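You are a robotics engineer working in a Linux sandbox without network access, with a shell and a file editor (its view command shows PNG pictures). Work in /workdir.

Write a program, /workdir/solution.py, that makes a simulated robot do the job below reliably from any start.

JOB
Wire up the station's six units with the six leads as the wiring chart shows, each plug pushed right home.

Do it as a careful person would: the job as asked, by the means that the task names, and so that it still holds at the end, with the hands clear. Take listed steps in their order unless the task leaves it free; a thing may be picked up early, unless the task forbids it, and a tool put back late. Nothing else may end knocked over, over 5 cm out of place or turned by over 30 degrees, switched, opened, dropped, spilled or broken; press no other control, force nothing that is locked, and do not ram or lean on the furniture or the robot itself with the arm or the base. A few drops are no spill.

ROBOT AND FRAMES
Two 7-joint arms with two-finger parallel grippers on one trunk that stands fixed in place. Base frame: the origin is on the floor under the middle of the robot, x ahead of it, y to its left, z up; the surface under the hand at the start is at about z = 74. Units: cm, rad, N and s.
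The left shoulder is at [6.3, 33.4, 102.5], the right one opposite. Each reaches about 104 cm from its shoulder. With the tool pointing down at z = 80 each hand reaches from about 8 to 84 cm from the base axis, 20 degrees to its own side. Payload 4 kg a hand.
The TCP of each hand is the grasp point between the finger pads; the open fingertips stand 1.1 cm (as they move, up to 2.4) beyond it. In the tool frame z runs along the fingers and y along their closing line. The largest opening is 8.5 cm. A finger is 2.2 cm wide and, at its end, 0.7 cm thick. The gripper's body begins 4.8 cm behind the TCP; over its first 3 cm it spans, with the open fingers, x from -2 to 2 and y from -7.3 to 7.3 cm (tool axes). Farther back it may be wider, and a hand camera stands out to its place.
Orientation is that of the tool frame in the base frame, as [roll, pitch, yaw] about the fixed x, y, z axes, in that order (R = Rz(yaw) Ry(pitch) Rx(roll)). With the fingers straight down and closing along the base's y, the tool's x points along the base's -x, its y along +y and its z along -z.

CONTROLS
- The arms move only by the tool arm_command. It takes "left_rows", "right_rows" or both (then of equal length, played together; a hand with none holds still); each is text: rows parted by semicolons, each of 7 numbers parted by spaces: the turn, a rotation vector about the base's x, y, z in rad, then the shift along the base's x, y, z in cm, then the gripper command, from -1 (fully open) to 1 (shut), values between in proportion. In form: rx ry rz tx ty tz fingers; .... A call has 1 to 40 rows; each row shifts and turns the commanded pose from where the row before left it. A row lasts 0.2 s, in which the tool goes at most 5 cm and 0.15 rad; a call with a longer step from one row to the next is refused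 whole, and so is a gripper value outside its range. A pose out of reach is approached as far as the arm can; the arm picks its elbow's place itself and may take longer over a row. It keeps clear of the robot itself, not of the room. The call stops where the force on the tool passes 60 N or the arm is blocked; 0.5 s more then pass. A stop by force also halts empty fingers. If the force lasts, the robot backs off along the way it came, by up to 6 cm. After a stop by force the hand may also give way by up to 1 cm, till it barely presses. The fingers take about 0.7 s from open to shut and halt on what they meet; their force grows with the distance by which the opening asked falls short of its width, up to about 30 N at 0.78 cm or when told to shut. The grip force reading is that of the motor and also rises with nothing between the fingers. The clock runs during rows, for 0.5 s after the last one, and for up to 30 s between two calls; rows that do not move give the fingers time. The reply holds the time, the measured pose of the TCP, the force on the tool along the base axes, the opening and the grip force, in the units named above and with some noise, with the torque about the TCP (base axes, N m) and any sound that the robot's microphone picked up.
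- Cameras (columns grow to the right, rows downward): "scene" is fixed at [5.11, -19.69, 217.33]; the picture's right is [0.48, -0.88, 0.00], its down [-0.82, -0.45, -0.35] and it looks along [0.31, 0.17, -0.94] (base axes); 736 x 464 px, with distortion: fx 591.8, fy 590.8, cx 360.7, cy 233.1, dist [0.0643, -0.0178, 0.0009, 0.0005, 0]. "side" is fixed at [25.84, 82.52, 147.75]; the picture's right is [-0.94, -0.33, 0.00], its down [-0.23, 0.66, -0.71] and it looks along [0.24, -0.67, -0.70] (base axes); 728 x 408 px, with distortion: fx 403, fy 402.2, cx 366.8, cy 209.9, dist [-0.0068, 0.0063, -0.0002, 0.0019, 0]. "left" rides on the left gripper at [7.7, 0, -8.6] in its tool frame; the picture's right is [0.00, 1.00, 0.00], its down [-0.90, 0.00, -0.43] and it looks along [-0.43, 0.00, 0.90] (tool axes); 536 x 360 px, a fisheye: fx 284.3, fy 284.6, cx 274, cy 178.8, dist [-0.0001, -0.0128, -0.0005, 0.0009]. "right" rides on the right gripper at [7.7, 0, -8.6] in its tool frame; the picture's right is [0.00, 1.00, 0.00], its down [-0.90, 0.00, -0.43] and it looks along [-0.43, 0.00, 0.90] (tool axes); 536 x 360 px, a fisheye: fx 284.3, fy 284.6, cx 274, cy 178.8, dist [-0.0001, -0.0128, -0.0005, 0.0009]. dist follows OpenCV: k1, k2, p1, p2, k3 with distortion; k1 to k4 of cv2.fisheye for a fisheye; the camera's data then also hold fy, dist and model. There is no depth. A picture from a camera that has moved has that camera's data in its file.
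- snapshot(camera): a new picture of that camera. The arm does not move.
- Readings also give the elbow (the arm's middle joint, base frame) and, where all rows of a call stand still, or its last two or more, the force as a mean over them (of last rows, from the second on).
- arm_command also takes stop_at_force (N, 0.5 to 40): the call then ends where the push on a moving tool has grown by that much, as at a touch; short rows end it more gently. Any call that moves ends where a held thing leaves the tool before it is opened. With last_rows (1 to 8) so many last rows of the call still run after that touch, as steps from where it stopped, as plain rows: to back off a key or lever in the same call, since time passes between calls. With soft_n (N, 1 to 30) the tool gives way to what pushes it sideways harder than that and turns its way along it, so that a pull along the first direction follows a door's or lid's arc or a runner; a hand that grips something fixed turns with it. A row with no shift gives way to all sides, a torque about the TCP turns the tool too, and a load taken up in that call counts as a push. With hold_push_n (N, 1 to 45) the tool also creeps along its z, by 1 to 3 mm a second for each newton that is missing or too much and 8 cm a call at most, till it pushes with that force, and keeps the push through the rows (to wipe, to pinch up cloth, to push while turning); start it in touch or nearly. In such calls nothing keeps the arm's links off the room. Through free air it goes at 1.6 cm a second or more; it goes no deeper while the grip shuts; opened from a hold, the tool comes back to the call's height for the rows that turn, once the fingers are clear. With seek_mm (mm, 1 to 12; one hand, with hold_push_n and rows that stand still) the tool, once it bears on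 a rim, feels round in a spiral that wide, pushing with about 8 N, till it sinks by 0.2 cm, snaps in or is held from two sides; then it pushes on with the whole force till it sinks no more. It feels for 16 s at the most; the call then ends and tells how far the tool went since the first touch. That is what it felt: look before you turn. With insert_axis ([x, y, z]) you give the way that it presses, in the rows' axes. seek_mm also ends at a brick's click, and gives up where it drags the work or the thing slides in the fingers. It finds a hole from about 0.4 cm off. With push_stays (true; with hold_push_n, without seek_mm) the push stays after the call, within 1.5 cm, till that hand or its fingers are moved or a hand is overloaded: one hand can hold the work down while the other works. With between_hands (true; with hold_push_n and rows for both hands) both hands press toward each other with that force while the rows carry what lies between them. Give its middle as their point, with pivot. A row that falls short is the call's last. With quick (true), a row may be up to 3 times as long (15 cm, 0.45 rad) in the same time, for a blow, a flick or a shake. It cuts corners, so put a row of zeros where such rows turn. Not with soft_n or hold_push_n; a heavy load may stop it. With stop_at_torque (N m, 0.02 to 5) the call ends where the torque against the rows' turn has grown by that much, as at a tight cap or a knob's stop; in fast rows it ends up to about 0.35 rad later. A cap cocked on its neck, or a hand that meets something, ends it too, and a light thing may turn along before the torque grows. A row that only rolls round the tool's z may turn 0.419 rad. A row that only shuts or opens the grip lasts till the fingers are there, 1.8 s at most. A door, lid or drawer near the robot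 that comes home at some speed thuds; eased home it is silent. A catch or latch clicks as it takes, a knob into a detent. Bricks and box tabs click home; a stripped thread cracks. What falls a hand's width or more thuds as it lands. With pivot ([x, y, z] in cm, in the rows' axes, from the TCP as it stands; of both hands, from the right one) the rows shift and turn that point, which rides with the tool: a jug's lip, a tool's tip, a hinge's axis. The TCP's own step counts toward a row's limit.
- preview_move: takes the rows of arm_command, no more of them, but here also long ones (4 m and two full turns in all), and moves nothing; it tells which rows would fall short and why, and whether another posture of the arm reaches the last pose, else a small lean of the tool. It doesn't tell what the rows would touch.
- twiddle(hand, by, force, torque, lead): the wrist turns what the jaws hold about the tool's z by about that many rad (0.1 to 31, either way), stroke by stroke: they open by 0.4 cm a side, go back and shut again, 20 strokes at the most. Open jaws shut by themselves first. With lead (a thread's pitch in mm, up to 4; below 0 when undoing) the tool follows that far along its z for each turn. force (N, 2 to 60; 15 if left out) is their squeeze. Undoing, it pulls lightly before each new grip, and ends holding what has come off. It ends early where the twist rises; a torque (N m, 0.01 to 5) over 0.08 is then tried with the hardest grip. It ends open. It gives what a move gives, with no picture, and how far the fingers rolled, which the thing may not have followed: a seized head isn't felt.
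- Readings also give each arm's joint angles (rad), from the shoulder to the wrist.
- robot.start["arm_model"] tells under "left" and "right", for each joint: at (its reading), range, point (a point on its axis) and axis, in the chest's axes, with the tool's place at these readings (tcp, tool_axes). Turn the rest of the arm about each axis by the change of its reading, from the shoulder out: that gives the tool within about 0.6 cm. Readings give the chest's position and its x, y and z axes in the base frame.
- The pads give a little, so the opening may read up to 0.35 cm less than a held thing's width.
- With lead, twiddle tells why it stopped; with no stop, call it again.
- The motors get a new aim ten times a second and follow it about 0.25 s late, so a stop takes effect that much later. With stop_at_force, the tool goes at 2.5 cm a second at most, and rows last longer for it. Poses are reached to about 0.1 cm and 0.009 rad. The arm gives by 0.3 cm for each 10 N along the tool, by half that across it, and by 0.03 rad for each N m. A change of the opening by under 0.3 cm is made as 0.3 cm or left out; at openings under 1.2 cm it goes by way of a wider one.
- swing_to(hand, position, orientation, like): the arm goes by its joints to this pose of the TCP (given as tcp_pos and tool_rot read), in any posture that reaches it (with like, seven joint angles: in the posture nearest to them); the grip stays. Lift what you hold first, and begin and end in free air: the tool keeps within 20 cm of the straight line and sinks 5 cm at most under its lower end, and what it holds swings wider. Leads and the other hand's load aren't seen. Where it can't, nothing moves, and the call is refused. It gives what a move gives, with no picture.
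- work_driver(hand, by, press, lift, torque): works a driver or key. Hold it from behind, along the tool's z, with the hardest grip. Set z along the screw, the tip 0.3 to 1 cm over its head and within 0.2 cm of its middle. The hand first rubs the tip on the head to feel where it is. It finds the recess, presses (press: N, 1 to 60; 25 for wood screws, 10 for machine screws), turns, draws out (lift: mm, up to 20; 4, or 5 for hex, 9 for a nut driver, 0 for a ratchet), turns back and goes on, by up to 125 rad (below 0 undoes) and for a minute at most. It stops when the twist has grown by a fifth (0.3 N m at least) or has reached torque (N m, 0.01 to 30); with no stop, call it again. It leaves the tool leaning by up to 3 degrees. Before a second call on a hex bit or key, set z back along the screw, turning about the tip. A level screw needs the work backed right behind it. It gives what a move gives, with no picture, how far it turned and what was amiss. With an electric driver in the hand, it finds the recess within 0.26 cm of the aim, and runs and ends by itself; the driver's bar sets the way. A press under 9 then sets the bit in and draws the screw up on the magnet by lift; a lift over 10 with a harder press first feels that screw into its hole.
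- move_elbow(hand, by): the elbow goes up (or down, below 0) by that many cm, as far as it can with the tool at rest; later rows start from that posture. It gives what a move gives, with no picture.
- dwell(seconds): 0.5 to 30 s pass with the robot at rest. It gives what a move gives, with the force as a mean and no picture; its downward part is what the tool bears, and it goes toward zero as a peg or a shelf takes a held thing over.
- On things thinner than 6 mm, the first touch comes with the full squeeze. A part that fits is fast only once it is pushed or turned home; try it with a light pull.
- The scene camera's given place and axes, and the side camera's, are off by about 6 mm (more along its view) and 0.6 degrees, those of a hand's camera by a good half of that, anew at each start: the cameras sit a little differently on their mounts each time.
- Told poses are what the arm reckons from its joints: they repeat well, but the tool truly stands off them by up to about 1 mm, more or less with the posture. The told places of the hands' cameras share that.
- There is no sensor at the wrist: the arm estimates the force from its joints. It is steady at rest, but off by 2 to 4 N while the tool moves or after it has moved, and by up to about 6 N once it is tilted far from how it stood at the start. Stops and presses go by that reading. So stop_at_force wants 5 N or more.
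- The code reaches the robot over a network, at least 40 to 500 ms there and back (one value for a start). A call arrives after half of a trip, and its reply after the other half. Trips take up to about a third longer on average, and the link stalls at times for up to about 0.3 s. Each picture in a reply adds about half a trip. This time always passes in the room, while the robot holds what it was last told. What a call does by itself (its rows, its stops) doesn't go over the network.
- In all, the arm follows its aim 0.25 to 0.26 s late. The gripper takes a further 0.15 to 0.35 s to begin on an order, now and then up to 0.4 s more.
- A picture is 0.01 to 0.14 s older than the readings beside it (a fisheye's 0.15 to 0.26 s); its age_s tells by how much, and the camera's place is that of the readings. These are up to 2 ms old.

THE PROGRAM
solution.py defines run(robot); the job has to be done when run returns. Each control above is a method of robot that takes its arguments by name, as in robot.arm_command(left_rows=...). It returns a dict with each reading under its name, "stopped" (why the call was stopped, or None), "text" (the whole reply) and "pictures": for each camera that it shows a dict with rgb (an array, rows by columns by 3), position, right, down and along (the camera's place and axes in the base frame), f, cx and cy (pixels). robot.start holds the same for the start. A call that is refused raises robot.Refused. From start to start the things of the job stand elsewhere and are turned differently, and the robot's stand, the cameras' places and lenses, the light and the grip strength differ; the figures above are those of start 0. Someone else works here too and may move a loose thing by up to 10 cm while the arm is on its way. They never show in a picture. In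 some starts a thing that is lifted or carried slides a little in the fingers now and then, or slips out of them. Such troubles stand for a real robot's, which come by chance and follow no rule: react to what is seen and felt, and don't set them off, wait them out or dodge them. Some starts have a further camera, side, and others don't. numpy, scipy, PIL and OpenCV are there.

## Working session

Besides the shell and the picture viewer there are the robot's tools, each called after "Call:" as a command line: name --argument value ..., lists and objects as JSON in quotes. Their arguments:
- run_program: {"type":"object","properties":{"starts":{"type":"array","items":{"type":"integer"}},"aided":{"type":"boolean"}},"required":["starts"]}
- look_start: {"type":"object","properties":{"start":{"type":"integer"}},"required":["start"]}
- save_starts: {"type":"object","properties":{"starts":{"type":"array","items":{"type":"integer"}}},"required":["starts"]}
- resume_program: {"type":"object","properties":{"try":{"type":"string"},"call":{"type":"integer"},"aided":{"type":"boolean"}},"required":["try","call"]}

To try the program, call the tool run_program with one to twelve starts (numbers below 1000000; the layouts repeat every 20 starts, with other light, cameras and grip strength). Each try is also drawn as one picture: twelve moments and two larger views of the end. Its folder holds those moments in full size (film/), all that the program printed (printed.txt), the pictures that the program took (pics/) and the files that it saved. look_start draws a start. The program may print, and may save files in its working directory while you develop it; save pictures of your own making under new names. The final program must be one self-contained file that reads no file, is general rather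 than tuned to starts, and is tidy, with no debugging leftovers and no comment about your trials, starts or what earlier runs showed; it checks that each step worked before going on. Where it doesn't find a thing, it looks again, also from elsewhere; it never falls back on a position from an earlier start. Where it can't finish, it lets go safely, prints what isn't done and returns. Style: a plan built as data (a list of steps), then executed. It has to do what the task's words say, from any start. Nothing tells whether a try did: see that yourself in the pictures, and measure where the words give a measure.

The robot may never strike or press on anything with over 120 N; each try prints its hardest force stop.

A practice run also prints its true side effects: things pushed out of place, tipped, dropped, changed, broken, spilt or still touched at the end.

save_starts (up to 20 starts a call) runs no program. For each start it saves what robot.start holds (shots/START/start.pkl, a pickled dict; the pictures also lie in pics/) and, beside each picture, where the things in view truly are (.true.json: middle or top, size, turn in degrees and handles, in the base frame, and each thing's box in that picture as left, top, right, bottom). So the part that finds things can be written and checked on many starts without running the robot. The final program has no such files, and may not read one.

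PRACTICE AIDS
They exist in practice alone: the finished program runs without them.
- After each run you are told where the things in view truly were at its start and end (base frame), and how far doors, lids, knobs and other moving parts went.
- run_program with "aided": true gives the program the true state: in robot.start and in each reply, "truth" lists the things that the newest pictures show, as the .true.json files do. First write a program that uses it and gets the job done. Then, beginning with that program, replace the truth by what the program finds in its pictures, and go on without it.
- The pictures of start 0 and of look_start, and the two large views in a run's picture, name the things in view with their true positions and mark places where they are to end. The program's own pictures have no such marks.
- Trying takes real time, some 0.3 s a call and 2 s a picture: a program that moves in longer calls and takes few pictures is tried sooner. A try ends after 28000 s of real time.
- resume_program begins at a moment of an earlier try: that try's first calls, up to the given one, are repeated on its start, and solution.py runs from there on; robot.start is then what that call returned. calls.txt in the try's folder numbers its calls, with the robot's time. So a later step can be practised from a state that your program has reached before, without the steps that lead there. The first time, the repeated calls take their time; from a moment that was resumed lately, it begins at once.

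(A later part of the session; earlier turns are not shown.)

```bash
cd /workdir && cat src/g_job.py
```

```text
# ---------------------------------------------------------------- the work

CARRY_HEIGHT = 8.0  # a held plug is lifted this far, clear of the plugs that are already in
PUSH = 28  # N, to seat a plug
HOME_GAP = 0.1  # a plug that is seen to stand out farther than this is pressed again
SURE = 0.72  # how well a plug's silhouette has to fit, to be surely no piece of cord
EDGE_ROLL = 0.45  # how far a plug is rolled that a twisted cord holds up on one edge
TRIES = 16  # for one lead
# Views of the sockets: the point looked at (y from the middle of a hand's half of the row), distance, yaw, tilt.
SOCKET_VIEWS = [(0.5, 27, 0.0, 0.2), (12.5, 21, 0.0, 0.4), (4.5, 24, -0.6, 0.4), (-9.5, 24, 0.6, 0.4),
                (-17.5, 21, 0.0, 0.4)]
# Views of the table: the camera's distance before the row, and from the row's middle.
TABLE_VIEWS = [(22, 24), (20, 36), (24, 14), (27, 30), (16, 19)]

# What a plug is moved for: its socket (None: it is only in the way), the lead's other loose plug, the table's pictures.
Errand = namedtuple("Errand", "socket other pictures")


def remedy(colour, history):
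    """What to do with a plug, after these outcomes of the tries so far."""
    last, refusals = history[-1] if history else None, history.count("refused")
    if last == "on its side" or (last == "refused" and not KINDS[colour].round
                                 and (refusals > 1 or "rolled" in history)):
        return "roll", (-1) ** refusals
    if last == "on an edge":
        return [("tow", 0), ("put in", 1), ("put in", -1)][history.count(last) % 3]
    return ("tow", 0) if history[-2:] == ["missed", "missed"] else ("put in", 0)


class Wiring:
    """The steps of the job, and what is known about the station as it goes on."""

    def __init__(self, robot):
        self.robot, self.arms = robot, Arms(robot)
        self.station, self.seated = None, set()
        self.dice = np.random.default_rng(0)

    def free_sockets(self, colour):
        """The lead's sockets that still lack their plug, from left to right."""
        return sorted(set(CHART[colour]) - self.seated, key=lambda name: -self.station.sockets[name][1])

    def anchor(self, colour):
        """Where the cord of a lead that is plugged in at one end comes down to the table, or None."""
        for name in self.seated.intersection(CHART[colour]):
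            return self.station.sockets[name] - 10 * self.station.axes[:, 0]
        return None

    def among_loops(self, points):
        return any(self.station.under_loop(colour, points, 1.0).any() for colour in CHART
                   if not self.free_sockets(colour))

    # ------------------------------------------------------------ moving and looking

    def go(self, **poses):
        """Opens the hands and moves the named ones to their poses. A hand that is not named gets out of the way."""
        rows = {}
        for hand in HANDS:
            self.arms.opening[hand] = FULL_OPENING
            pose = poses.get(hand, (np.array([40.0, 52.0 * SIDE[hand], TABLE_Z + 30]), tool_axes(0, 0)))
            rows[hand] = self.arms.rows(hand, [pose]) + [np.zeros(6)]
        if self.arms.send(rows):
            raise Setback("a hand was stopped on its way")

    def get_ready(self):
        """Brings both arms into the working posture."""
        for hand in HANDS:
            if not self.arms.in_posture(hand):
                place = np.array([38.0, 33.0 * SIDE[hand], TABLE_Z + 34])
                self.arms.move(hand, (np.array([place[0], self.arms.aim[hand][0][1], place[2]]), tool_axes(0, 0)))
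                self.arms.swing(hand, place)

    def obstacles(self, but=()):
        """The units and the plugs that are in, as boxes in the station's frame."""
        places = [self.station.to_own(self.station.sockets[name]) for name in self.seated if name not in but]
        return np.array([*unit_boxes(), *[(place - (4.6, 0.9, 0.8), place + (0, 0.9, 0.8)) for place in places]])

    def look(self, hand, but=()):
        place, axes = self.arms.pose(hand)
        solids = [self.station.to_base(corners(*box)) for box in self.obstacles(but)]
        solids += [place + corners(*box) @ axes.T for box in hand_boxes(self.arms.width(hand))[:-2]]
        return Layers(self.arms.look(hand), self.station, solids)

    def view_from(self, hand, target, offset, tilt):
        """The hand's pose for a look at the target from about that offset, as near to it as the arm reaches."""
        poses = [camera_pose(target + self.station.axes @ (offset - back * X), self.station.yaw, tilt + back / 24)
                 for back in (0, 2, -2, 4, -4, 6, 8, 10)]
        return max(poses, key=lambda pose: min(self.arms.reach_to_spare(hand, pose), 1.0))

    def best_hand(self, poses):
        """The hand that has the most reach to spare at these poses."""
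        return max(HANDS, key=lambda hand: min(self.arms.reach_to_spare(hand, pose) for pose in poses))

    def gap(self, pose, opening):
        """How far the hand would be from the units and the plugs that are in."""
        points = pose[0] + hand_points(round(opening, 1)) @ pose[1].T
        return gap_to_boxes(self.station.to_own(points), self.obstacles())

    def look_at_table(self, number):
        before, aside = TABLE_VIEWS[number % len(TABLE_VIEWS)]
        poses = {hand: camera_pose(self.station.to_base([-before, aside * SIDE[hand], 36]), self.station.yaw, -0.05)
                 for hand in HANDS}
        self.go(**poses)
        if not all(map(self.arms.in_posture, HANDS)):
            self.get_ready()
            self.go(**poses)
        TAG[0] = 'survey'  # DEV
        return [self.look(hand) for hand in HANDS]

    # ------------------------------------------------------------ getting to know the station

    def find_station(self):
        views = [View(self.robot.start["pictures"][hand]) for hand in HANDS]
        for x, y in ((40, 22), (50, 30), (34, 12)):
            self.station, fit = find_station(views)
            log('station', self.station.origin.round(2), round(fit, 2))  # DEV
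            if fit > 0.4:
                return
            self.go(**{hand: (np.array([x, y * SIDE[hand], TABLE_Z + 34]), tool_axes(0, 0)) for hand in HANDS})
            views = [self.arms.look(hand) for hand in HANDS]
        raise Setback("the row of units is not in sight")

    def feel_table(self):
        """Touches a bare spot of the table with each hand, to learn its height."""
        pictures, heights = self.look_at_table(0), []
        for hand in HANDS:
            anywhere = Plug(COLOURS[0], self.station.to_base([20, 24 * SIDE[hand], 0]), 0.0, 0.0, 0.0, 0.0)
            spots = grid(self.station.to_base([0, 24 * SIDE[hand], 0]), *self.station.axes.T[:2],
                         np.arange(-22.0, -7), np.arange(-20.0, 21)).reshape(-1, 3)
            room = Clutter(pictures, self.station, anywhere, stereo=False).room("any", spots)
            poses = [(spot + fingertip(1.5) * Z, tool_axes(self.station.yaw, 0)) for spot in spots]
            spare = np.array([self.arms.reach_to_spare(hand, pose) for pose in poses])
            pose = poses[np.argmax(np.minimum(room, 3.5) + 0.15 * np.minimum(spare, 15))]
            self.go(**{hand: raised(pose, 14)})
            self.arms.opening[hand] = 1.5
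            self.arms.move(hand, raised(pose, 5), step=2.0)
            if self.arms.creep(hand, raised(pose, -3), step=0.3):
                heights.append(self.arms.pose(hand)[0][2] - fingertip(1.5))
            self.arms.move(hand, raised(pose, 14))
        log('table', heights)  # DEV
        if not heights:
            raise Setback("no table under the hands")
        table = np.mean([height for height in heights if height < min(heights) + 0.25])
        self.station = Station(*self.station.origin[:2], self.station.yaw, table)

    def measure_sockets(self):
        views = {hand: [] for hand in HANDS}
        for shift in (0.0, 4.0, -4.0):
            for y, distance, yaw, tilt in SOCKET_VIEWS:
                yaw += self.station.yaw
                sight = distance * tool_axes(yaw, tilt) @ (-0.31, 0, 0.95)
                self.go(**{hand: camera_pose(self.station.to_base([0, 21.5 * SIDE[hand] + y + shift, SOCKET_HEIGHT])
                                             - sight, yaw, tilt) for hand in HANDS})
                TAG[0] = 'cal'  # DEV
                for hand in HANDS:
                    views[hand].append(self.arms.look(hand))
            self.station, self.arms.mount, seen = calibrate(self.station, views)
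            log('sockets', self.station.origin.round(2), round(self.station.yaw, 4), len(seen))  # DEV
            pickle.dump((self.station.origin, self.station.yaw, self.station.sockets), open('station.pk', 'wb'))  # DEV
            if len(seen) >= len(SOCKETS) - 1:
                return
        if len(seen) < len(SOCKETS) / 2:
            raise Setback("the sockets are not where the units' model has them")

    # ------------------------------------------------------------ finding a plug and a grasp

    def loose_plugs(self, colour, pictures, view):
        """The lead's loose plugs from left to right, and the newest pictures. Looks further if some do not show."""
        count, found = len(self.free_sockets(colour)), []
        for more in range(len(TABLE_VIEWS)):
            pictures = self.look_at_table(view + more) if more else pictures
            found += [((plug.score > SURE) + plug.score - np.linalg.norm(plug.place - layers.view.place) / 100, plug)
                      for layers in pictures for plug in find_plugs(layers, self.station, colour)]
            plugs = []
            for _, plug in sorted(found, key=lambda pair: -pair[0]):
                if len(plugs) < count and all(np.linalg.norm(plug.place - other.place) > 3.5 for other in plugs):
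                    plugs.append(plug)
            if sum(plug.score > SURE for plug in plugs) == count:
                break
        log('##', colour, [(self.station.to_own(p.place)[:2].round(1).tolist(), round(float(p.yaw), 2), round(float(p.score), 2)) for p in plugs])  # DEV
        plugs = [plug for plug in plugs if plug.score > SURE] or plugs or [self.far_end(colour, pictures)]
        return sorted(plugs, key=lambda plug: -plug.place[1]), pictures

    def far_end(self, colour, pictures):
        """A stand-in for a plug that does not show: the point of the lead that is farthest from its sockets."""
        root = self.anchor(colour)
        root = self.station.sockets[CHART[colour][0]] if root is None else root
        clutter = Clutter(pictures, self.station, Plug(colour, root, 0.0, 0.0, 0.0, 0.0), stereo=False)
        pieces, count = ndimage.label(ndimage.binary_dilation(clutter.own, iterations=8))
        if not count:
            raise Setback("the %s lead is not in sight" % colour)
        cells = clutter.spots[clutter.own & (pieces == np.bincount(pieces[clutter.own]).argmax())]
        end = cells[np.linalg.norm(cells - root, axis=1).argmax()]
        return Plug(colour, end + KINDS[colour].height / 2 * Z, math.atan2(*(end - root)[1::-1]), 0.0, 0.0, 0.0)

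    def inspect(self, hand, plug):
        """Looks at a plug from two sides. Returns its pose and what lies round it."""
        self.go(**{hand: self.view_from(hand, plug.place, np.array([-1.0, 0.0, 24.0]), -0.15)})
        TAG[0] = 'over'  # DEV
        pictures = [self.look(hand)]
        if plug.score:
            plug, doubtful = fit_plug(plug, pictures, margins=(1.2, 0.5)), plug.score < SURE
            if plug.score < 0.5 and not doubtful:
                raise Setback("the plug is not where it was")
        sides = [self.view_from(hand, plug.place, np.array([-9.0, 9.0 * side, 22.0]), 0.0) for side in (1, -1)]
        self.go(**{hand: max(sides, key=lambda pose: self.arms.reach_to_spare(hand, pose))})
        TAG[0] = 'aside'  # DEV
        pictures.append(self.look(hand))
        if plug.score:
            flat = fit_plug(plug, pictures, margins=(0.5,))
            propped = fit_plug(flat, pictures, (0, 1, 2, 3, 4), margins=(0.5,))
            plug = propped if propped.score > flat.score + 0.06 else flat
            log('  fit %.2f %.2f' % (flat.score, propped.score), truth_of(plug))  # DEV
        pickle.dump((tuple(plug), self.seated), open('plug%03d.pk' % (_N[0] - 1), 'wb'))  # DEV
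        return plug, Clutter(pictures, self.station, plug, stereo=True)

    def at_socket(self, grasp, socket, out=0.0, up=0.0):
        """The hand's pose that has the plug in line with the socket, that far out of it and above it."""
        place = self.station.sockets[socket] - (grasp.plug.kind.length / 2 + out) * self.station.axes[:, 0]
        return grasp.carrying(place + up * Z, self.station.axes)

    def body_grasp(self, plug, socket, hands, clutter=None):
        """The best grasp by the plug's body with which one of the hands can put it in, or None."""
        for grasp in body_grasps(plug, self.station.origin[2]) if abs(plug.yaw) < 3.0 else []:
            home = self.at_socket(grasp, socket)
            poses = (grasp.pose, raised(grasp.pose, CARRY_HEIGHT), home, self.at_socket(grasp, socket, 6, 4))
            for hand in hands:
                if (min(self.arms.reach_to_spare(hand, pose) for pose in poses) > 0
                        and (clutter is None or body_is_free(grasp, clutter))
                        and self.gap(grasp.pose, grasp.opening) > 0.4 and self.gap(home, plug.kind.width + 1) > 0.1):
                    return grasp._replace(hand=hand)
        return None

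    def draw_out(self, grasp):
        """The hand's pose once it has drawn the plug out from under what lies on it, and away from the row.

        Among the loops of finished leads the fingers would hook one, so there they only go up.
        """
        shift = -3.5 * ahead(grasp.plug.yaw) @ self.station.axes
        x = self.station.to_own(grasp.plug.place)[0]
        shift[0] = max(min(shift[0], -9 - x), min(-27 - x, 0), -12)
        path = np.linspace(grasp.pose[0], grasp.pose[0] + self.station.axes @ shift, 8)
        return path[0 if self.among_loops(path) else -1] + 1.6 * Z, grasp.pose[1]

    def cord_grasp(self, hand, plug, clutter, chance):
        """The best grasp by the cord near the plug; chance varies the choice."""
        roots = [self.station.sockets[name] for name in CHART[plug.colour] if name in self.seated]
        spots = [spot for spot in clutter.cord_spots(18) if all(np.linalg.norm(spot[0] - root) > 12 for root in roots)]
        grasps = [grasp._replace(hand=hand, cost=grasp.cost + chance * self.dice.random()
                                 + crowding(grasp, clutter) * (2 if self.among_loops(grasp.pose[0]) else 1))
                  for grasp in cord_grasps(plug, spots, self.station.origin[2])]
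        for grasp in sorted(grasps, key=lambda grasp: grasp.cost):
            drawn = self.draw_out(grasp)
            halfway = (grasp.pose[0] + drawn[0]) / 2, drawn[1]
            if (min(self.arms.reach_to_spare(hand, pose) for pose in (grasp.pose, drawn)) > 0
< truncated lines 255-329 >
        hand, pose = grasp.hand, self.clear_spot(grasp, errand)
        place, axes = self.arms.aim[hand]
        self.carry(hand, (np.array([*place[:2], pose[0][2] + CARRY_HEIGHT]), axes), raised(pose, CARRY_HEIGHT))
        TAG[0] = 'tow'; self.arms.look(hand)  # DEV
        self.arms.creep(hand, raised(pose, 0.2))
        self.release(hand, grasp.opening)

    def tow(self, grasp, errand):
        """Takes a lead by its cord, and moves the plug to a clear spot."""
        self.take(grasp)
        self.carry(grasp.hand, raised(grasp.pose, 1.6), self.draw_out(grasp), step=0.5)
        self.lay_down(grasp, errand)

    def roll_over(self, grasp, way):
        """Takes a plug by its sleeve and rolls it so far that it comes to lie on its next face."""
        hand, plug = grasp.hand, grasp.plug
        self.take(grasp)
        rolled = grasp.carrying(np.array([*plug.place[:2], self.station.origin[2] + 1.5]),
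                                plug.axes @ turn(X, 1.1 * way))
        self.carry(hand, raised(grasp.pose, 2.5), raised(rolled, 1.5))
        self.arms.creep(hand, rolled)
        TAG[0] = 'rolled'; self.arms.look(hand)  # DEV
        self.release(hand, grasp.opening)

    def push_home(self, grasp, socket):
        """Feels the held plug into the socket and pushes. Returns whether it snapped in or holds fast."""
        arms, hand, kind, inward = self.arms, grasp.hand, grasp.plug.kind, self.station.axes[:, 0]
        before = self.at_socket(grasp, socket, kind.nose[0] + 0.4)
        nose = self.station.sockets[socket] - 0.4 * inward - before[0]
        arms.heard("snap")
        for width in (5, 9):
            arms.reach(hand, before, step=1.0)
            arms.rest(hand, 2, hold_push_n=PUSH, seek_mm=width, insert_axis=inward.tolist(), pivot=nose.tolist())
            log('  seek', 'snap' in arms.sounds, (arms.pose(hand)[0] - self.at_socket(grasp, socket)[0]).round(2))  # DEV
            if arms.heard("snap"):
                return True
            place, axes = arms.aim[hand]
            arms.move(hand, (place + 3.5 * inward, axes), step=0.25, stop_at_force=PUSH)
            log('  push', 'snap' in arms.sounds, (arms.pose(hand)[0] - self.at_socket(grasp, socket)[0]).round(2))  # DEV
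            if arms.heard("snap"):
                return True
            TAG[0] = 'nosnap'; arms.look(hand)  # DEV
            place, axes = arms.aim[hand]
            if arms.move(hand, (place - 2.0 * inward, axes), step=0.25, stop_at_force=TOUCH) and arms.width(hand) > 0.5:
                log('  holds')  # DEV
                arms.move(hand, (place + 3.5 * inward, axes), step=0.25, stop_at_force=PUSH)
                return True
            if arms.width(hand) < 0.5:
                raise Setback("the plug slipped out of the fingers")
        return False

    def put_in(self, grasp, errand):
        """Takes a plug by its body and seats it. A plug that does not go in is laid down again."""
        hand, kind, socket = grasp.hand, grasp.plug.kind, errand.socket
        width = self.take(grasp)
        if not kind.round and kind.height - 0.13 < width < (kind.width + kind.height) / 2:
            raise Setback("the plug lies on its side", "on an edge" if abs(grasp.plug.roll) > 0.3 else "on its side")
        if not kind.round and kind.width + 0.22 < width < math.hypot(kind.width, kind.height) + 0.1:
            raise Setback("the plug stands on an edge", "on an edge")
        if not kind.width - 0.13 < width < kind.width + (0.13 if kind.round else 0.23):
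            raise Setback("the fingers hold something else than the plug's body")
        lifted = raised(grasp.pose, CARRY_HEIGHT)
        clear = lifted[0] - max(self.station.to_own(grasp.plug.place)[0] + 8, 0) * self.station.axes[:, 0], lifted[1]
        self.carry(hand, lifted, clear, self.at_socket(grasp, socket, 6, 4), self.at_socket(grasp, socket, 4))
        TAG[0] = 'held'; self.arms.look(hand)  # DEV
        if not self.push_home(grasp, socket):
            self.carry(hand, self.at_socket(grasp, socket, 6), step=0.5)
            self.lay_down(grasp, errand)
            raise Setback("the plug does not go in", "refused")
        self.seated.add(socket)
        self.release(hand, kind.width + 1.0)

    # ------------------------------------------------------------ checking a plug

    def plug_in_socket(self, colour, socket):
        """Looks down on a socket. Returns the hand that looked, and the plug in the socket or None."""
        kind, station = KINDS[colour], self.station
        home = Plug(colour, station.sockets[socket] - kind.length / 2 * station.axes[:, 0], station.yaw, 0.0, 0.0, 0.0)
        for offset in ((-3.5, 0.0, 21.0), (-3.0, 3.5, 22.0), (-3.0, -3.5, 22.0)):
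            choices = [(hand, camera_pose(home.place + station.axes @ offset, station.yaw + yaw, 0.0))
                       for yaw in (0.0, 0.7, -0.7, 1.4, -1.4) for hand in HANDS]
            hand, pose = max(choices, key=lambda choice: min(self.arms.reach_to_spare(*choice), 1.0)
                             + 0.01 * self.arms.reach_to_spare(choice[0], choices[0][1]))
            self.go(**{hand: pose})
            TAG[0] = 'seated'  # DEV
            plug = fit_plug(home, [self.look(hand, but=[socket])])
            log('  seated', socket, '%.2f' % plug.score, (plug.place - home.place).round(2), truth_of(home))  # DEV
            if (plug.score > (0.3 if colour == "black" else 0.55) and np.linalg.norm(plug.place - home.place) < 1.0
                    and abs(plug.yaw - home.yaw) < 0.3):
                return hand, plug
        return hand, None

    def check(self, colour, socket):
        """Makes sure that the plug is right home; if not, straightens it and presses it again.

        Returns whether it was home at once.
        """
        for presses, pitch in enumerate((0.0, 0.05, -0.05)):
            hand, plug = self.plug_in_socket(colour, socket)
            if plug is None:
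                self.seated.discard(socket)
                return False
            out = (self.station.sockets[socket] - plug.place) @ self.station.axes[:, 0] - plug.kind.length / 2
            if out < HOME_GAP:
                return presses == 0
            plug = plug._replace(place=plug.place - 2 * pitch * Z, pitch=pitch)
            grasp = body_grasps(plug, plug.place[2] - plug.kind.height / 2 - 0.2)[0]._replace(hand=hand)
            self.take(grasp)
            self.arms.move(hand, self.at_socket(grasp, socket, out), spin=0.04)
            self.arms.move(hand, self.at_socket(grasp, socket, -3.3), step=0.25, stop_at_force=PUSH + 4 * presses)
            log('  pressed', 'snap' in self.arms.sounds)  # DEV
            self.release(hand, grasp.opening)
            if not self.arms.heard("snap") and out < 2 * HOME_GAP:
                return presses == 0
        return False

    def take_stock(self):
        """After the sound of a plug coming out, finds which one it was."""
        if self.arms.heard("pop"):
            mark('POP')  # DEV
            for colour, sockets in CHART.items():
                for socket in self.seated.intersection(sockets):
                    self.check(colour, socket)

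    # ------------------------------------------------------------ the steps

    def attempt(self, action, *arguments):
        """Tries an action. Returns its outcome, or the setback that it met, with the hands free again."""
        if self.arms.reply['t'] > 1500: raise TimeUp()  # DEV
        try:
            self.take_stock()
            return action(*arguments)
        except (Setback, self.robot.Refused, ValueError, IndexError, cv2.error) as error:
            log('  SETBACK', repr(error), '' if isinstance(error, Setback) else traceback.format_exc()); mark('!(%s)' % str(error)[-22:])  # DEV
            self.let_go()
            return error if isinstance(error, Setback) else Setback(str(error))

    def move_one_aside(self, colour, number):
        """Moves one end of a loose lead away from where this lead will hang. Returns whether none lay there."""
        pictures, step = self.look_at_table(number), 0.2
        spots = grid(self.station.to_base([0, 0, CORD / 2]), *self.station.axes.T[:2],
                     np.arange(-20, -1.5, step), np.arange(-50, 50, step))
        seen = [layers.labels_at(spots)[self.station.under_loop(colour, spots)] for layers in pictures]
        others = [other for index, other in enumerate(COLOURS) if other != colour and self.anchor(other) is None
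                  and max(np.sum(labels == index) for labels in seen) * step ** 2 > 4 * CORD]
        log('#### room for', colour, others)  # DEV
        if not others:
            return True
        plugs, pictures = self.loose_plugs(others[number % len(others)], pictures, number)
        plugs.sort(key=lambda plug: -self.station.to_own(plug.place)[0])
        hand = self.best_hand([(plugs[0].place + 2 * Z, tool_axes(0, 0)), (plugs[0].place + 14 * Z, tool_axes(0, 0))])
        grasp = self.cord_grasp(hand, *self.inspect(hand, plugs[0]), 0.7 * number)
        self.tow(grasp, Errand(None, plugs[1] if len(plugs) > 1 else None, pictures))
        mark(grasp.plug.colour[0] + '>')  # DEV
        return False

    def make_room(self, colour):
        """Clears the table where this lead will hang, so that no other lead is caught under it."""
        setbacks = 0
        for _ in range(6):
            outcome = self.attempt(self.move_one_aside, colour, setbacks)
            if outcome is True:
                return
            setbacks += isinstance(outcome, Setback)

    def choose_plug(self, plugs, misses):
        """Which of a lead's loose plugs comes next, and its socket."""
        free = self.free_sockets(plugs[0].colour)
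        if len(plugs) < len(free):
            free = [min(free, key=lambda name: np.linalg.norm(self.station.sockets[name] - plugs[0].place))]
        pairs = list(zip(plugs, free))
        # The end that has to go outward comes first: it draws the other end along.
        if sum(plug.place[1] - self.station.sockets[name][1] for plug, name in pairs) > 0:
            pairs.reverse()
        pairs.sort(key=lambda pair: self.body_grasp(*pair, HANDS) is None)
        return pairs[misses // 2 % len(pairs)]

    def advance(self, colour, history):
        """Does the next thing for a lead: puts a plug in, or first moves it or rolls it. Returns which it did."""
        misses, (what, way) = history.count("missed"), remedy(colour, history)
        plugs, pictures = self.loose_plugs(colour, self.look_at_table(misses), misses)
        plug, socket = self.choose_plug(plugs, misses)
        errand = Errand(socket, next((other for other in plugs if other is not plug), None), pictures)
        poses = [(plug.place + 2 * Z, tool_axes(plug.yaw, 0.1)), (plug.place + 14 * Z, tool_axes(0, 0))]
        if self.body_grasp(plug, socket, HANDS):
            poses.append((self.station.sockets[socket] + 2 * Z, tool_axes(self.station.yaw, 0.15)))
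        hand = self.best_hand(poses)
        plug, clutter = self.inspect(hand, plug)
        if what == "roll" and self.station.to_own(plug.place)[0] < -8:
            grasp = sleeve_grasp(plug, -0.25 * way, self.station.origin[2])._replace(hand=hand)
            if self.arms.can_follow(hand, raised(grasp.pose, 12), grasp.pose):
                self.roll_over(grasp, way)
                mark(colour[0] + '@')  # DEV
                return "rolled"
        if what == "put in" and plug.score > 0.55:
            if way:
                plug = plug._replace(place=np.array([*plug.place[:2], self.station.origin[2] + 0.95]),
                                     roll=way * EDGE_ROLL)
            grasp = self.body_grasp(plug, socket, [hand], clutter)
            if grasp and self.arms.can_follow(hand, raised(grasp.pose, 12), grasp.pose):
                log('  body', hand, socket, 'cost %.2f lean %.1f open %.1f' % (grasp.cost, grasp.plug.roll, grasp.opening))  # DEV
                self.put_in(grasp, errand)
                self.check(colour, socket)
                mark(colour[0] + '+')  # DEV
                return "in" if socket in self.seated else "refused"
        self.tow(self.cord_grasp(hand, plug, clutter, 0.5 * len(history)), errand)
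        mark(colour[0] + '~')  # DEV
        return "moved"

    def connect(self, colour):
        """Puts both plugs of a lead in."""
        history, trouble = [], Setback("the plugs cannot be brought to their sockets")
        for _ in range(TRIES):
            if not self.free_sockets(colour):
                return
            outcome = self.attempt(self.advance, colour, history)
            if isinstance(outcome, Setback):
                outcome, trouble = outcome.sort, outcome
            history = [] if outcome == "in" else history + [outcome]
        if self.free_sockets(colour):
            raise trouble

    def check_all(self):
        """Looks at every plug and mends what is amiss, until one round finds all of them home."""
        for _ in range(4):
            self.arms.heard("pop")
            doubtful = [colour for colour, sockets in CHART.items() for socket in sockets
                        if socket in self.seated and self.attempt(self.check, colour, socket) is not True]
            amiss = [colour for colour in CHART if colour in doubtful or self.free_sockets(colour)]
            if not amiss:
                return
            mark('amiss %s' % amiss)  # DEV
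            for colour in amiss:
                self.attempt(self.connect, colour)
        raise Setback("not seen to be right home: " + ", ".join(amiss))


Step = namedtuple("Step", "title action arguments vital")


def make_plan():
    plan = [Step("get the arms ready", Wiring.get_ready, (), True),
            Step("find the station", Wiring.find_station, (), True),
            Step("feel the table's height", Wiring.feel_table, (), True),
            Step("measure the sockets", Wiring.measure_sockets, (), True)]
    for colour in ("yellow", "white", "green", "orange", "black", "red"):
        plan += [Step("make room for the %s lead" % colour, Wiring.make_room, (colour,), False),
                 Step("connect the %s lead" % colour, Wiring.connect, (colour,), False)]
    return plan + [Step("check every plug", Wiring.check_all, (), False),
                   Step("take the hands away", Wiring.go, (), False)]


def run(robot):
    wiring = Wiring(robot)
    for step in make_plan():
        try:
            step.action(wiring, *step.arguments)
        except TimeUp: print('TIME UP'); wiring.go(); break  # DEV
        except (Setback, robot.Refused) as error:
            print("Could not %s: %s." % (step.title, error))
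            wiring.let_go()
            if step.vital:
                break
    missing = ["%s in %s %s" % (colour, *name) for colour, names in CHART.items() for name in names
               if name not in wiring.seated]
    print("Not plugged in: " + ", ".join(missing) if missing else "All twelve plugs are in.")
    print('t', wiring.arms.reply['t'])  # DEV
```

```bash
cd /workdir && sed -n 250,332p src/g_job.py
```

```text
                  for grasp in cord_grasps(plug, spots, self.station.origin[2])]
        for grasp in sorted(grasps, key=lambda grasp: grasp.cost):
            drawn = self.draw_out(grasp)
            halfway = (grasp.pose[0] + drawn[0]) / 2, drawn[1]
            if (min(self.arms.reach_to_spare(hand, pose) for pose in (grasp.pose, drawn)) > 0
                    and min(self.gap(pose, grasp.opening) for pose in (grasp.pose, halfway, drawn)) > 0.4
                    and self.arms.can_follow(hand, raised(grasp.pose, 12), grasp.pose, drawn)):
                log('  cord', hand, 'cost %.2f open %.1f' % (grasp.cost, grasp.opening), self.station.to_own(grasp.pose[0]).round(1), 'yaw %.2f' % yaw_of(grasp.pose[1]))  # DEV
                return grasp
        raise Setback("no way to take hold of the lead")

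    def clear_spot(self, grasp, errand):
        """The hand's pose that lays the plug down with room round it, its cord neither taut nor bunched up."""
        plug, station = grasp.plug, self.station
        anchor, least, most = self.anchor(plug.colour), 13.0, 20.0
        if anchor is None:
            anchor = errand.other.place if errand.other else plug.place - 30 * ahead(plug.yaw)
            least = max(np.linalg.norm(plug.place - anchor) - 1.5, 24.0)
            most = least + 5
        spots = grid(station.to_base([0, station.to_own(plug.place)[1], plug.kind.height / 2]), *station.axes.T[:2],
                     np.arange(-25.0, -8.5), np.arange(-28.0, 29)).reshape(-1, 3)
        away, held = (spots - anchor)[:, :2], yaw_of(grasp.pose[1])
        twists = wrap(np.arctan2(away[:, 1], away[:, 0]) - math.atan2(*(plug.place - anchor)[1::-1]))
        yaws = plug.yaw + np.clip(twists, -2.4 - held, 2.4 - held)
        lines = spots + np.arange(-4.0, 3.5)[:, None, None] * np.stack([np.cos(yaws), np.sin(yaws), 0 * yaws], 1)
        room = np.minimum(Clutter(errand.pictures, station, plug, stereo=False).room("foreign", lines), 3.5)
        span = np.linalg.norm(away, axis=1)
        costs = (0.03 * np.linalg.norm(spots - plug.place, axis=1) + 0.3 * np.maximum(least - span, 0)
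                 + 0.6 * np.maximum(span - most, 0) + 1.5 * np.maximum(abs(wrap(yaws)) - 2.0, 0)
                 - room.min(0) - 0.3 * room.mean(0) + 0.3 * self.dice.random(len(spots)))
        if errand.socket:
            costs += 0.06 * np.maximum(np.linalg.norm(spots - station.sockets[errand.socket], axis=1) - 15, 0)
        else:
            costs += 1.5 * np.maximum(station.to_own(spots)[:, 0] + 20, 0)
        for index in np.argsort(costs):
            pose = grasp.carrying(spots[index], turn(Z, yaws[index] - plug.yaw) @ plug.axes)
            if self.arms.reach_to_spare(grasp.hand, pose) > 2 and self.gap(pose, grasp.opening) > 1.0:
                log('  spot', station.to_own(spots[index]).round(1), 'yaw %.2f room %.1f' % (yaws[index], room[:, index].min()))  # DEV
                return np.array([*pose[0][:2], grasp.pose[0][2]]), pose[1]
        raise Setback("no room to lay the plug down")

    # ------------------------------------------------------------ handling a plug

    def take(self, grasp):
        """Comes down on a grasp and shuts the fingers. Returns the width of what they hold."""
        arms, hand = self.arms, grasp.hand
        arms.opening[hand] = grasp.opening
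        arms.move(hand, raised(grasp.pose, 12))
        arms.reach(hand, raised(grasp.pose, 5))
        arms.creep(hand, grasp.pose)
        log('  down', (arms.pose(hand)[0] - grasp.pose[0]).round(2))  # DEV
        if arms.pose(hand)[0][2] > grasp.pose[0][2] + 0.3:
            raise Setback("the fingers came down on something")
        arms.grip(hand, 0)
        TAG[0] = 'shut'; arms.look(hand); log('  width', arms.width(hand))  # DEV
        if arms.width(hand) < 0.05:
            raise Setback("the fingers shut on nothing")
        return arms.width(hand)

    def carry(self, hand, *poses, step=1.0):
        if self.arms.creep(hand, *poses, step=step) or self.arms.width(hand) < 0.05:
            raise Setback("the lead caught or slipped")

    def release(self, hand, opening):
        self.arms.grip(hand, opening)
        place, axes = self.arms.aim[hand]
        self.arms.move(hand, (place - 3 * axes[:, 2], axes), step=1.0)
        self.arms.move(hand, (np.array([*self.arms.aim[hand][0][:2], self.station.origin[2] + 16]), axes))

    def let_go(self):
        """Sets down whatever a hand holds, and raises the hand."""
        for hand in HANDS:
            (place, axes), shut = self.arms.aim[hand], self.arms.opening[hand] == 0
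            if shut and self.arms.width(hand) > 0.05 and place[2] > self.station.origin[2] + 3.2:
                self.arms.creep(hand, (np.array([*place[:2], self.station.origin[2] + 2.9]), axes))
            if shut or place[2] < TABLE_Z + 13:
                self.release(hand, self.arms.width(hand) + 1.0 if shut else self.arms.opening[hand])

    def lay_down(self, grasp, errand):
        """Carries what the hand holds to a clear spot, and lets go of it there."""
        hand, pose = grasp.hand, self.clear_spot(grasp, errand)
        place, axes = self.arms.aim[hand]
        self.carry(hand, (np.array([*place[:2], pose[0][2] + CARRY_HEIGHT]), axes), raised(pose, CARRY_HEIGHT))
```

```bash
cd /workdir && cat src/a_head.py src/d_arms.py src/z_dev.py build.py
```

```text
"""Wires up the station: six leads, twelve plugs, found and checked with the hand cameras.

The wiring chart is the list CHART. make_plan() turns it into a list of steps, run() executes them.
Lengths are in cm, angles in rad. The station's own frame has its origin on the table below the middle
of the units' front faces, x into the units, y to the left and z up.
"""
import functools
import itertools
import math
from collections import namedtuple

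import cv2
import numpy as np
from scipy import ndimage
from scipy.optimize import least_squares, minimize
from scipy.spatial.transform import Rotation

# ---------------------------------------------------------------- the job and its parts

CHART = {
    "yellow": (("CAMERA", "NET"), ("SWITCH", "1")),
    "white": (("SWITCH", "3"), ("INTERFACE", "NET")),
    "red": (("SUPPLY", "12 V"), ("INTERFACE", "DC")),
    "green": (("INTERFACE", "TOOL"), ("DRIVER", "DATA")),
    "orange": (("SUPPLY", "24 V"), ("DRIVER", "DC")),
    "black": (("DRIVER", "STOP"), ("STOP LAMP", "IN")),
}

# A plug's body, its nose (length, width, height) and the mouth of its socket (width, height).
Kind = namedtuple("Kind", "round length width height nose mouth")
NET = Kind(False, 2.8, 1.5, 1.4, (1.1, 1.17, 0.8), (1.35, 1.0))
DATA = Kind(False, 3.0, 1.7, 1.1, (0.8, 1.2, 0.45), (1.4, 0.65))
POWER = Kind(True, 3.1, 1.2, 1.2, (0.8, 0.55, 0.55), (0.7, 0.7))
JACK = Kind(True, 2.7, 1.1, 1.1, (1.35, 0.35, 0.35), (0.5, 0.5))
KINDS = {"yellow": NET, "white": NET, "red": POWER, "green": DATA, "orange": POWER, "black": JACK}
COLOURS = list(KINDS)
SLEEVE = 1.1  # length of the strain relief behind a plug's body
CORD = 0.4  # thickness of a cord
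CORD_LENGTH = 27.0

# A unit's middle (y), width, depth, height, the height of a lens or lamp on it, and its colour.
Unit = namedtuple("Unit", "y width depth height knob colour")
UNITS = {
    "CAMERA": Unit(38.0, 7.0, 6.0, 8.5, 2.2, (0.95, 0.95, 0.95)),
    "SWITCH": Unit(24.0, 13.0, 7.5, 7.5, 0.0, (0.35, 0.35, 0.37)),
    "INTERFACE": Unit(6.5, 14.0, 8.0, 8.0, 0.0, (0.4, 0.45, 0.8)),
    "SUPPLY": Unit(-9.5, 10.0, 10.0, 8.0, 0.0, (1.3, 1.3, 1.28)),
    "DRIVER": Unit(-25.0, 13.0, 8.0, 7.5, 0.0, (0.3, 0.65, 0.45)),
    "STOP LAMP": Unit(-38.5, 6.0, 6.0, 7.5, 2.6, (1.3, 1.1, 0.35)),
}
# Each socket's kind and its place (y) from the middle of its unit.
SOCKETS = {
    ("CAMERA", "NET"): (NET, 0.0),
    ("SWITCH", "1"): (NET, 4.0), ("SWITCH", "2"): (NET, 0.0), ("SWITCH", "3"): (NET, -4.0),
    ("INTERFACE", "NET"): (NET, 4.3), ("INTERFACE", "DC"): (POWER, 0.0), ("INTERFACE", "TOOL"): (DATA, -4.3),
    ("SUPPLY", "12 V"): (POWER, 2.3), ("SUPPLY", "24 V"): (POWER, -2.3),
    ("DRIVER", "DATA"): (DATA, 4.0), ("DRIVER", "DC"): (POWER, 0.0), ("DRIVER", "STOP"): (JACK, -4.0),
    ("STOP LAMP", "IN"): (JACK, 0.0),
}
SOCKET_HEIGHT = 4.0
ROW_END = 42.7  # from the middle of the row to the outer feet
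TABLE_Z = 74.0  # the table's rough height; the true one is measured
TABLE_COLOUR = np.array([0.82, 1.0, 1.12], np.float32)  # colours are taken relative to the table's

HANDS = ("left", "right")
SIDE = {"left": 1, "right": -1}
X, Y, Z = np.eye(3)


class Setback(Exception):
    """Something did not work out; the step can be tried again. sort tells which remedy suits."""

    def __init__(self, message, sort="missed"):
        super().__init__(message)
        self.sort = sort


def turn(axis, angle):
    return Rotation.from_rotvec(np.asarray(axis, float) * angle).as_matrix()


def tool_axes(yaw, tilt, lean=0.0):
    """Fingers down, hand camera behind them; tilt swings the fingers forward, lean to the left."""
    return turn(Z, yaw) @ turn(X, lean) @ turn(Y, -tilt) @ np.diag([-1.0, 1.0, -1.0])


def yaw_of(axes):
    return math.atan2(-axes[1, 0], -axes[0, 0])


def wrap(angle):
    return (angle + math.pi) % math.tau - math.pi


def ahead(yaw):
    return np.array([math.cos(yaw), math.sin(yaw), 0.0])


# ---------------------------------------------------------------- the arms

FULL_OPENING = 8.5
TOUCH = 7  # N, the force that ends a careful move
CAMERA = np.array([7.6, 0.0, -8.6])  # the hand camera's place in the tool's frame
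WRIST = 31.0  # from the TCP back to the wrist's centre
# With the wrist turned over like this, the last joint is in the middle of its range when the hand faces ahead.
POSTURE = [-0.7, 0.35, -0.95, 1.6, -2.85, -1.3, -0.3]


class Arms:
    """Moves the hands through poses (place, axes), and keeps track of what they were last told."""

    def __init__(self, robot):
        self.robot, self.reply, self.sounds = robot, robot.start, ""
        self.aim = {hand: self.pose(hand) for hand in HANDS}
        self.opening = {hand: FULL_OPENING for hand in HANDS}
        self.mount = {hand: np.zeros(6) for hand in HANDS}
        chest, axes = np.array(self.reply["chest position"]), np.array(self.reply["chest axes"])
        self.shoulder = {hand: chest + self.reply["arm_model"][hand]["point"][1] @ axes for hand in HANDS}

    def pose(self, hand):
        return (np.array(self.reply[hand + "_tcp_pos"], float),
                Rotation.from_euler("xyz", self.reply[hand + "_tool_rot"]).as_matrix())

    def width(self, hand):
        return self.reply[hand + "_grip_width"]

    def listen(self, reply):
        self.sounds += " ".join(line for line in reply["text"].splitlines() if line.startswith("heard"))
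        return reply

    def heard(self, sound):
        """Whether this sound has come since it was last asked for."""
        came, self.sounds = sound in self.sounds, self.sounds.replace(sound, "")
        return came

    def in_posture(self, hand):
        joints = self.reply[hand + "_joint angles"]
        return joints[5] < 0 and abs(joints[6]) < 2.0

    def reach_to_spare(self, hand, pose):
        distance = np.linalg.norm(pose[0] - WRIST * pose[1][:, 2] - self.shoulder[hand])
        return min(distance - 25.0, 72.5 - distance)

    def can_follow(self, hand, *poses):
        rows = self.text(hand, self.rows(hand, poses, 100.0, 0.5))
        return "fall short" not in self.robot.preview_move(**{hand + "_rows": rows})["text"]

    def swing(self, hand, place):
        """Goes to the working posture, fingers down and facing ahead."""
        self.reply = self.robot.swing_to(hand=hand, position=[float(value) for value in place],
                                         orientation=[math.pi, 0.0, math.pi], like=POSTURE)
        self.aim[hand] = self.pose(hand)

    def rows(self, hand, poses, step=4.0, spin=0.13):
        """Rows that lead through the poses. A wide turn goes by way of facing ahead, within the wrist's range."""
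        path, rows = [self.aim[hand]], []
        for place, axes in poses:
            yaws = yaw_of(path[-1][1]), yaw_of(axes)
            if abs(yaws[0] - yaws[1]) > 2.8:
                path.append(((path[-1][0] + place) / 2, tool_axes(np.mean(yaws), 0.1)))
            path.append((place, axes))
        for (place, axes), (next_place, next_axes) in zip(path, path[1:]):
            shift, twist = next_place - place, Rotation.from_matrix(next_axes @ axes.T).as_rotvec()
            count = max(1, math.ceil(max(np.linalg.norm(shift) / step, np.linalg.norm(twist) / spin)))
            rows += [np.concatenate([twist, shift]) / count] * count
        return rows

    def text(self, hand, rows):
        fingers = 1 - 2 * self.opening[hand] / FULL_OPENING
        return "; ".join(" ".join("%.5f" % value for value in (*row, fingers)) for row in rows)

    def send(self, rows, **options):
        """Plays the rows of one or both hands. Returns why they were stopped, or None."""
        count = max(map(len, rows.values()))
        rows = {hand: list(part) + [np.zeros(6)] * (count - len(part)) for hand, part in rows.items()}
        for first in range(0, count, 40):
            parts = {hand: part[first:first + 40] for hand, part in rows.items()}
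            self.reply = self.listen(self.robot.arm_command(
                **{hand + "_rows": self.text(hand, part) for hand, part in parts.items()}, **options))
            trace(self, parts, options)  # DEV
            for hand, part in parts.items():
                place, axes = self.aim[hand]
                for row in part:
                    place, axes = place + row[3:], Rotation.from_rotvec(row[:3]).as_matrix() @ axes
                astray = hand + " hand out of reach" in self.reply["text"]
                self.aim[hand] = self.pose(hand) if self.reply["stopped"] or astray else (place, axes)
            if self.reply["stopped"]:
                return self.reply["stopped"]
        return None

    def move(self, hand, *poses, step=4.0, spin=0.13, **options):
        return self.send({hand: self.rows(hand, poses, step, spin)}, **options)

    def creep(self, hand, *poses, step=0.5):
        """Moves until something resists. Returns whether it did.

        The force reading jumps when the arm sets off, so a touch counts once it has come twice at one place.
        """
        for pose in poses:
            touches = []
            while self.move(hand, pose, step=step, stop_at_force=TOUCH):
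                touches.append(self.pose(hand)[0])
                again = len(touches) > 1 and np.linalg.norm(touches[-1] - touches[-2]) < 0.7
                if again or len(touches) > 2 or "as was asked" not in self.reply["text"]:
                    return True
        return False

    def reach(self, hand, pose, step=2.0):
        """Goes to a pose in free air, and makes up for what the hand then stands off it."""
        for _ in range(3):
            stopped = self.send({hand: self.rows(hand, [pose], step) + [np.zeros(6)]})
            place, axes = self.pose(hand)
            if np.linalg.norm(place - pose[0]) < 0.12 and Rotation.from_matrix(axes @ pose[1].T).magnitude() < 0.02:
                return
            self.aim[hand] = place, axes
            if stopped:
                break
        if np.linalg.norm(place - pose[0]) > 0.25:
            raise Setback("the %s hand does not get there" % hand)

    def rest(self, hand, rows=1, **options):
        return self.send({hand: [np.zeros(6)] * rows}, **options)

    def grip(self, hand, opening):
        self.opening[hand] = opening
        return self.rest(hand)

    def look(self, hand):
        picture = self.listen(self.robot.snapshot(camera=hand))
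        keep(self, hand, picture)  # DEV
        return View(picture["pictures"][hand], self.mount[hand])


def camera_pose(place, yaw, tilt):
    """The hand's pose that brings its camera to this place."""
    axes = tool_axes(yaw, tilt)
    return place - axes @ CAMERA, axes
# ---- DEV helpers
import pickle, time, traceback
class TimeUp(Exception): pass
_N = [0]; TAG = ['']; _LOG = open('trace.txt', 'w') if __name__ != 'sol' else None
def trace(arms, parts, options):
    r = arms.reply
    extra = [l[:150] for l in r['text'].split('\n') if not any(l.startswith(k) for k in ('left_', 'right_', 'chest', 't:', 'left joints', 'right joints'))]
    for h, p in parts.items():
        _LOG.write('t=%.1f %s n=%d d=%s o=%.2f %s -> %s %s F %s T %s w %.2f gf %.1f J %s %s\n' % (r['t'], h, len(p), np.sum(p, 0).round(2).tolist(), arms.opening[h], options or '', r[h+'_tcp_pos'], r[h+'_tool_rot'], r[h+'_ft_force'], r[h+'_ft_torque'], r[h+'_grip_width'], r[h+'_grasp_force'], np.round(r[h+'_joint angles'], 1).tolist(), extra))
    _LOG.flush()
TRUTH = [None]
def keep(arms, h, r):
    p = dict(r['pictures'][h]); p['tcp'], p['tool'] = arms.pose(h); p['width'] = arms.width(h); p['truth'] = r.get('truth'); p['mount'] = arms.mount[h].copy(); p['hand'] = h; p['t'] = arms.reply['t']
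    p['poses'] = {k: arms.pose(k) for k in HANDS}
    TRUTH[0] = r.get('truth')
    name = 'p%03d_%s_%s.pkl' % (_N[0], h, TAG[0]); _N[0] += 1
    _LOG.write('   picture %s\n' % name)
    pickle.dump(p, open(name, 'wb'))

def log(*a): print(*a, file=_LOG, flush=True) if _LOG else print(*a)
def mark(s): print(s, end=' ', flush=True)
def truth_of(plug):
    ts = [t for t in TRUTH[0] or [] if t['name'] == plug.colour+' plug']
    if not ts: return ''
    t = min(ts, key=lambda t: np.linalg.norm(plug.place-t['centre']))
    return 'err %s yaw %.2f pitch %.2f tilt %s size %s' % (((plug.place-t['centre']) @ turn(Z, plug.yaw)).round(2), wrap(plug.yaw-math.radians(t['yaw']+90)), plug.pitch, t.get('tilt'), t['size'])
import sys,glob,re
files=sorted(glob.glob('/workdir/src/*.py'))
final='final' in sys.argv
out=''
for f in files:
    if final and 'z_dev' in f: continue
    t=open(f).read().rstrip()+'\n\n\n'
    if final: t=''.join(l for l in t.splitlines(True) if not l.rstrip().endswith('# DEV'))
    out+=t
for f in sys.argv[1:]:
    if f!='final': out+=open(f).read()
open('/workdir/solution.py','w').write(out.rstrip()+'\n')
compile(out,'solution.py','exec'); print(len(out.splitlines()),'lines')
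```

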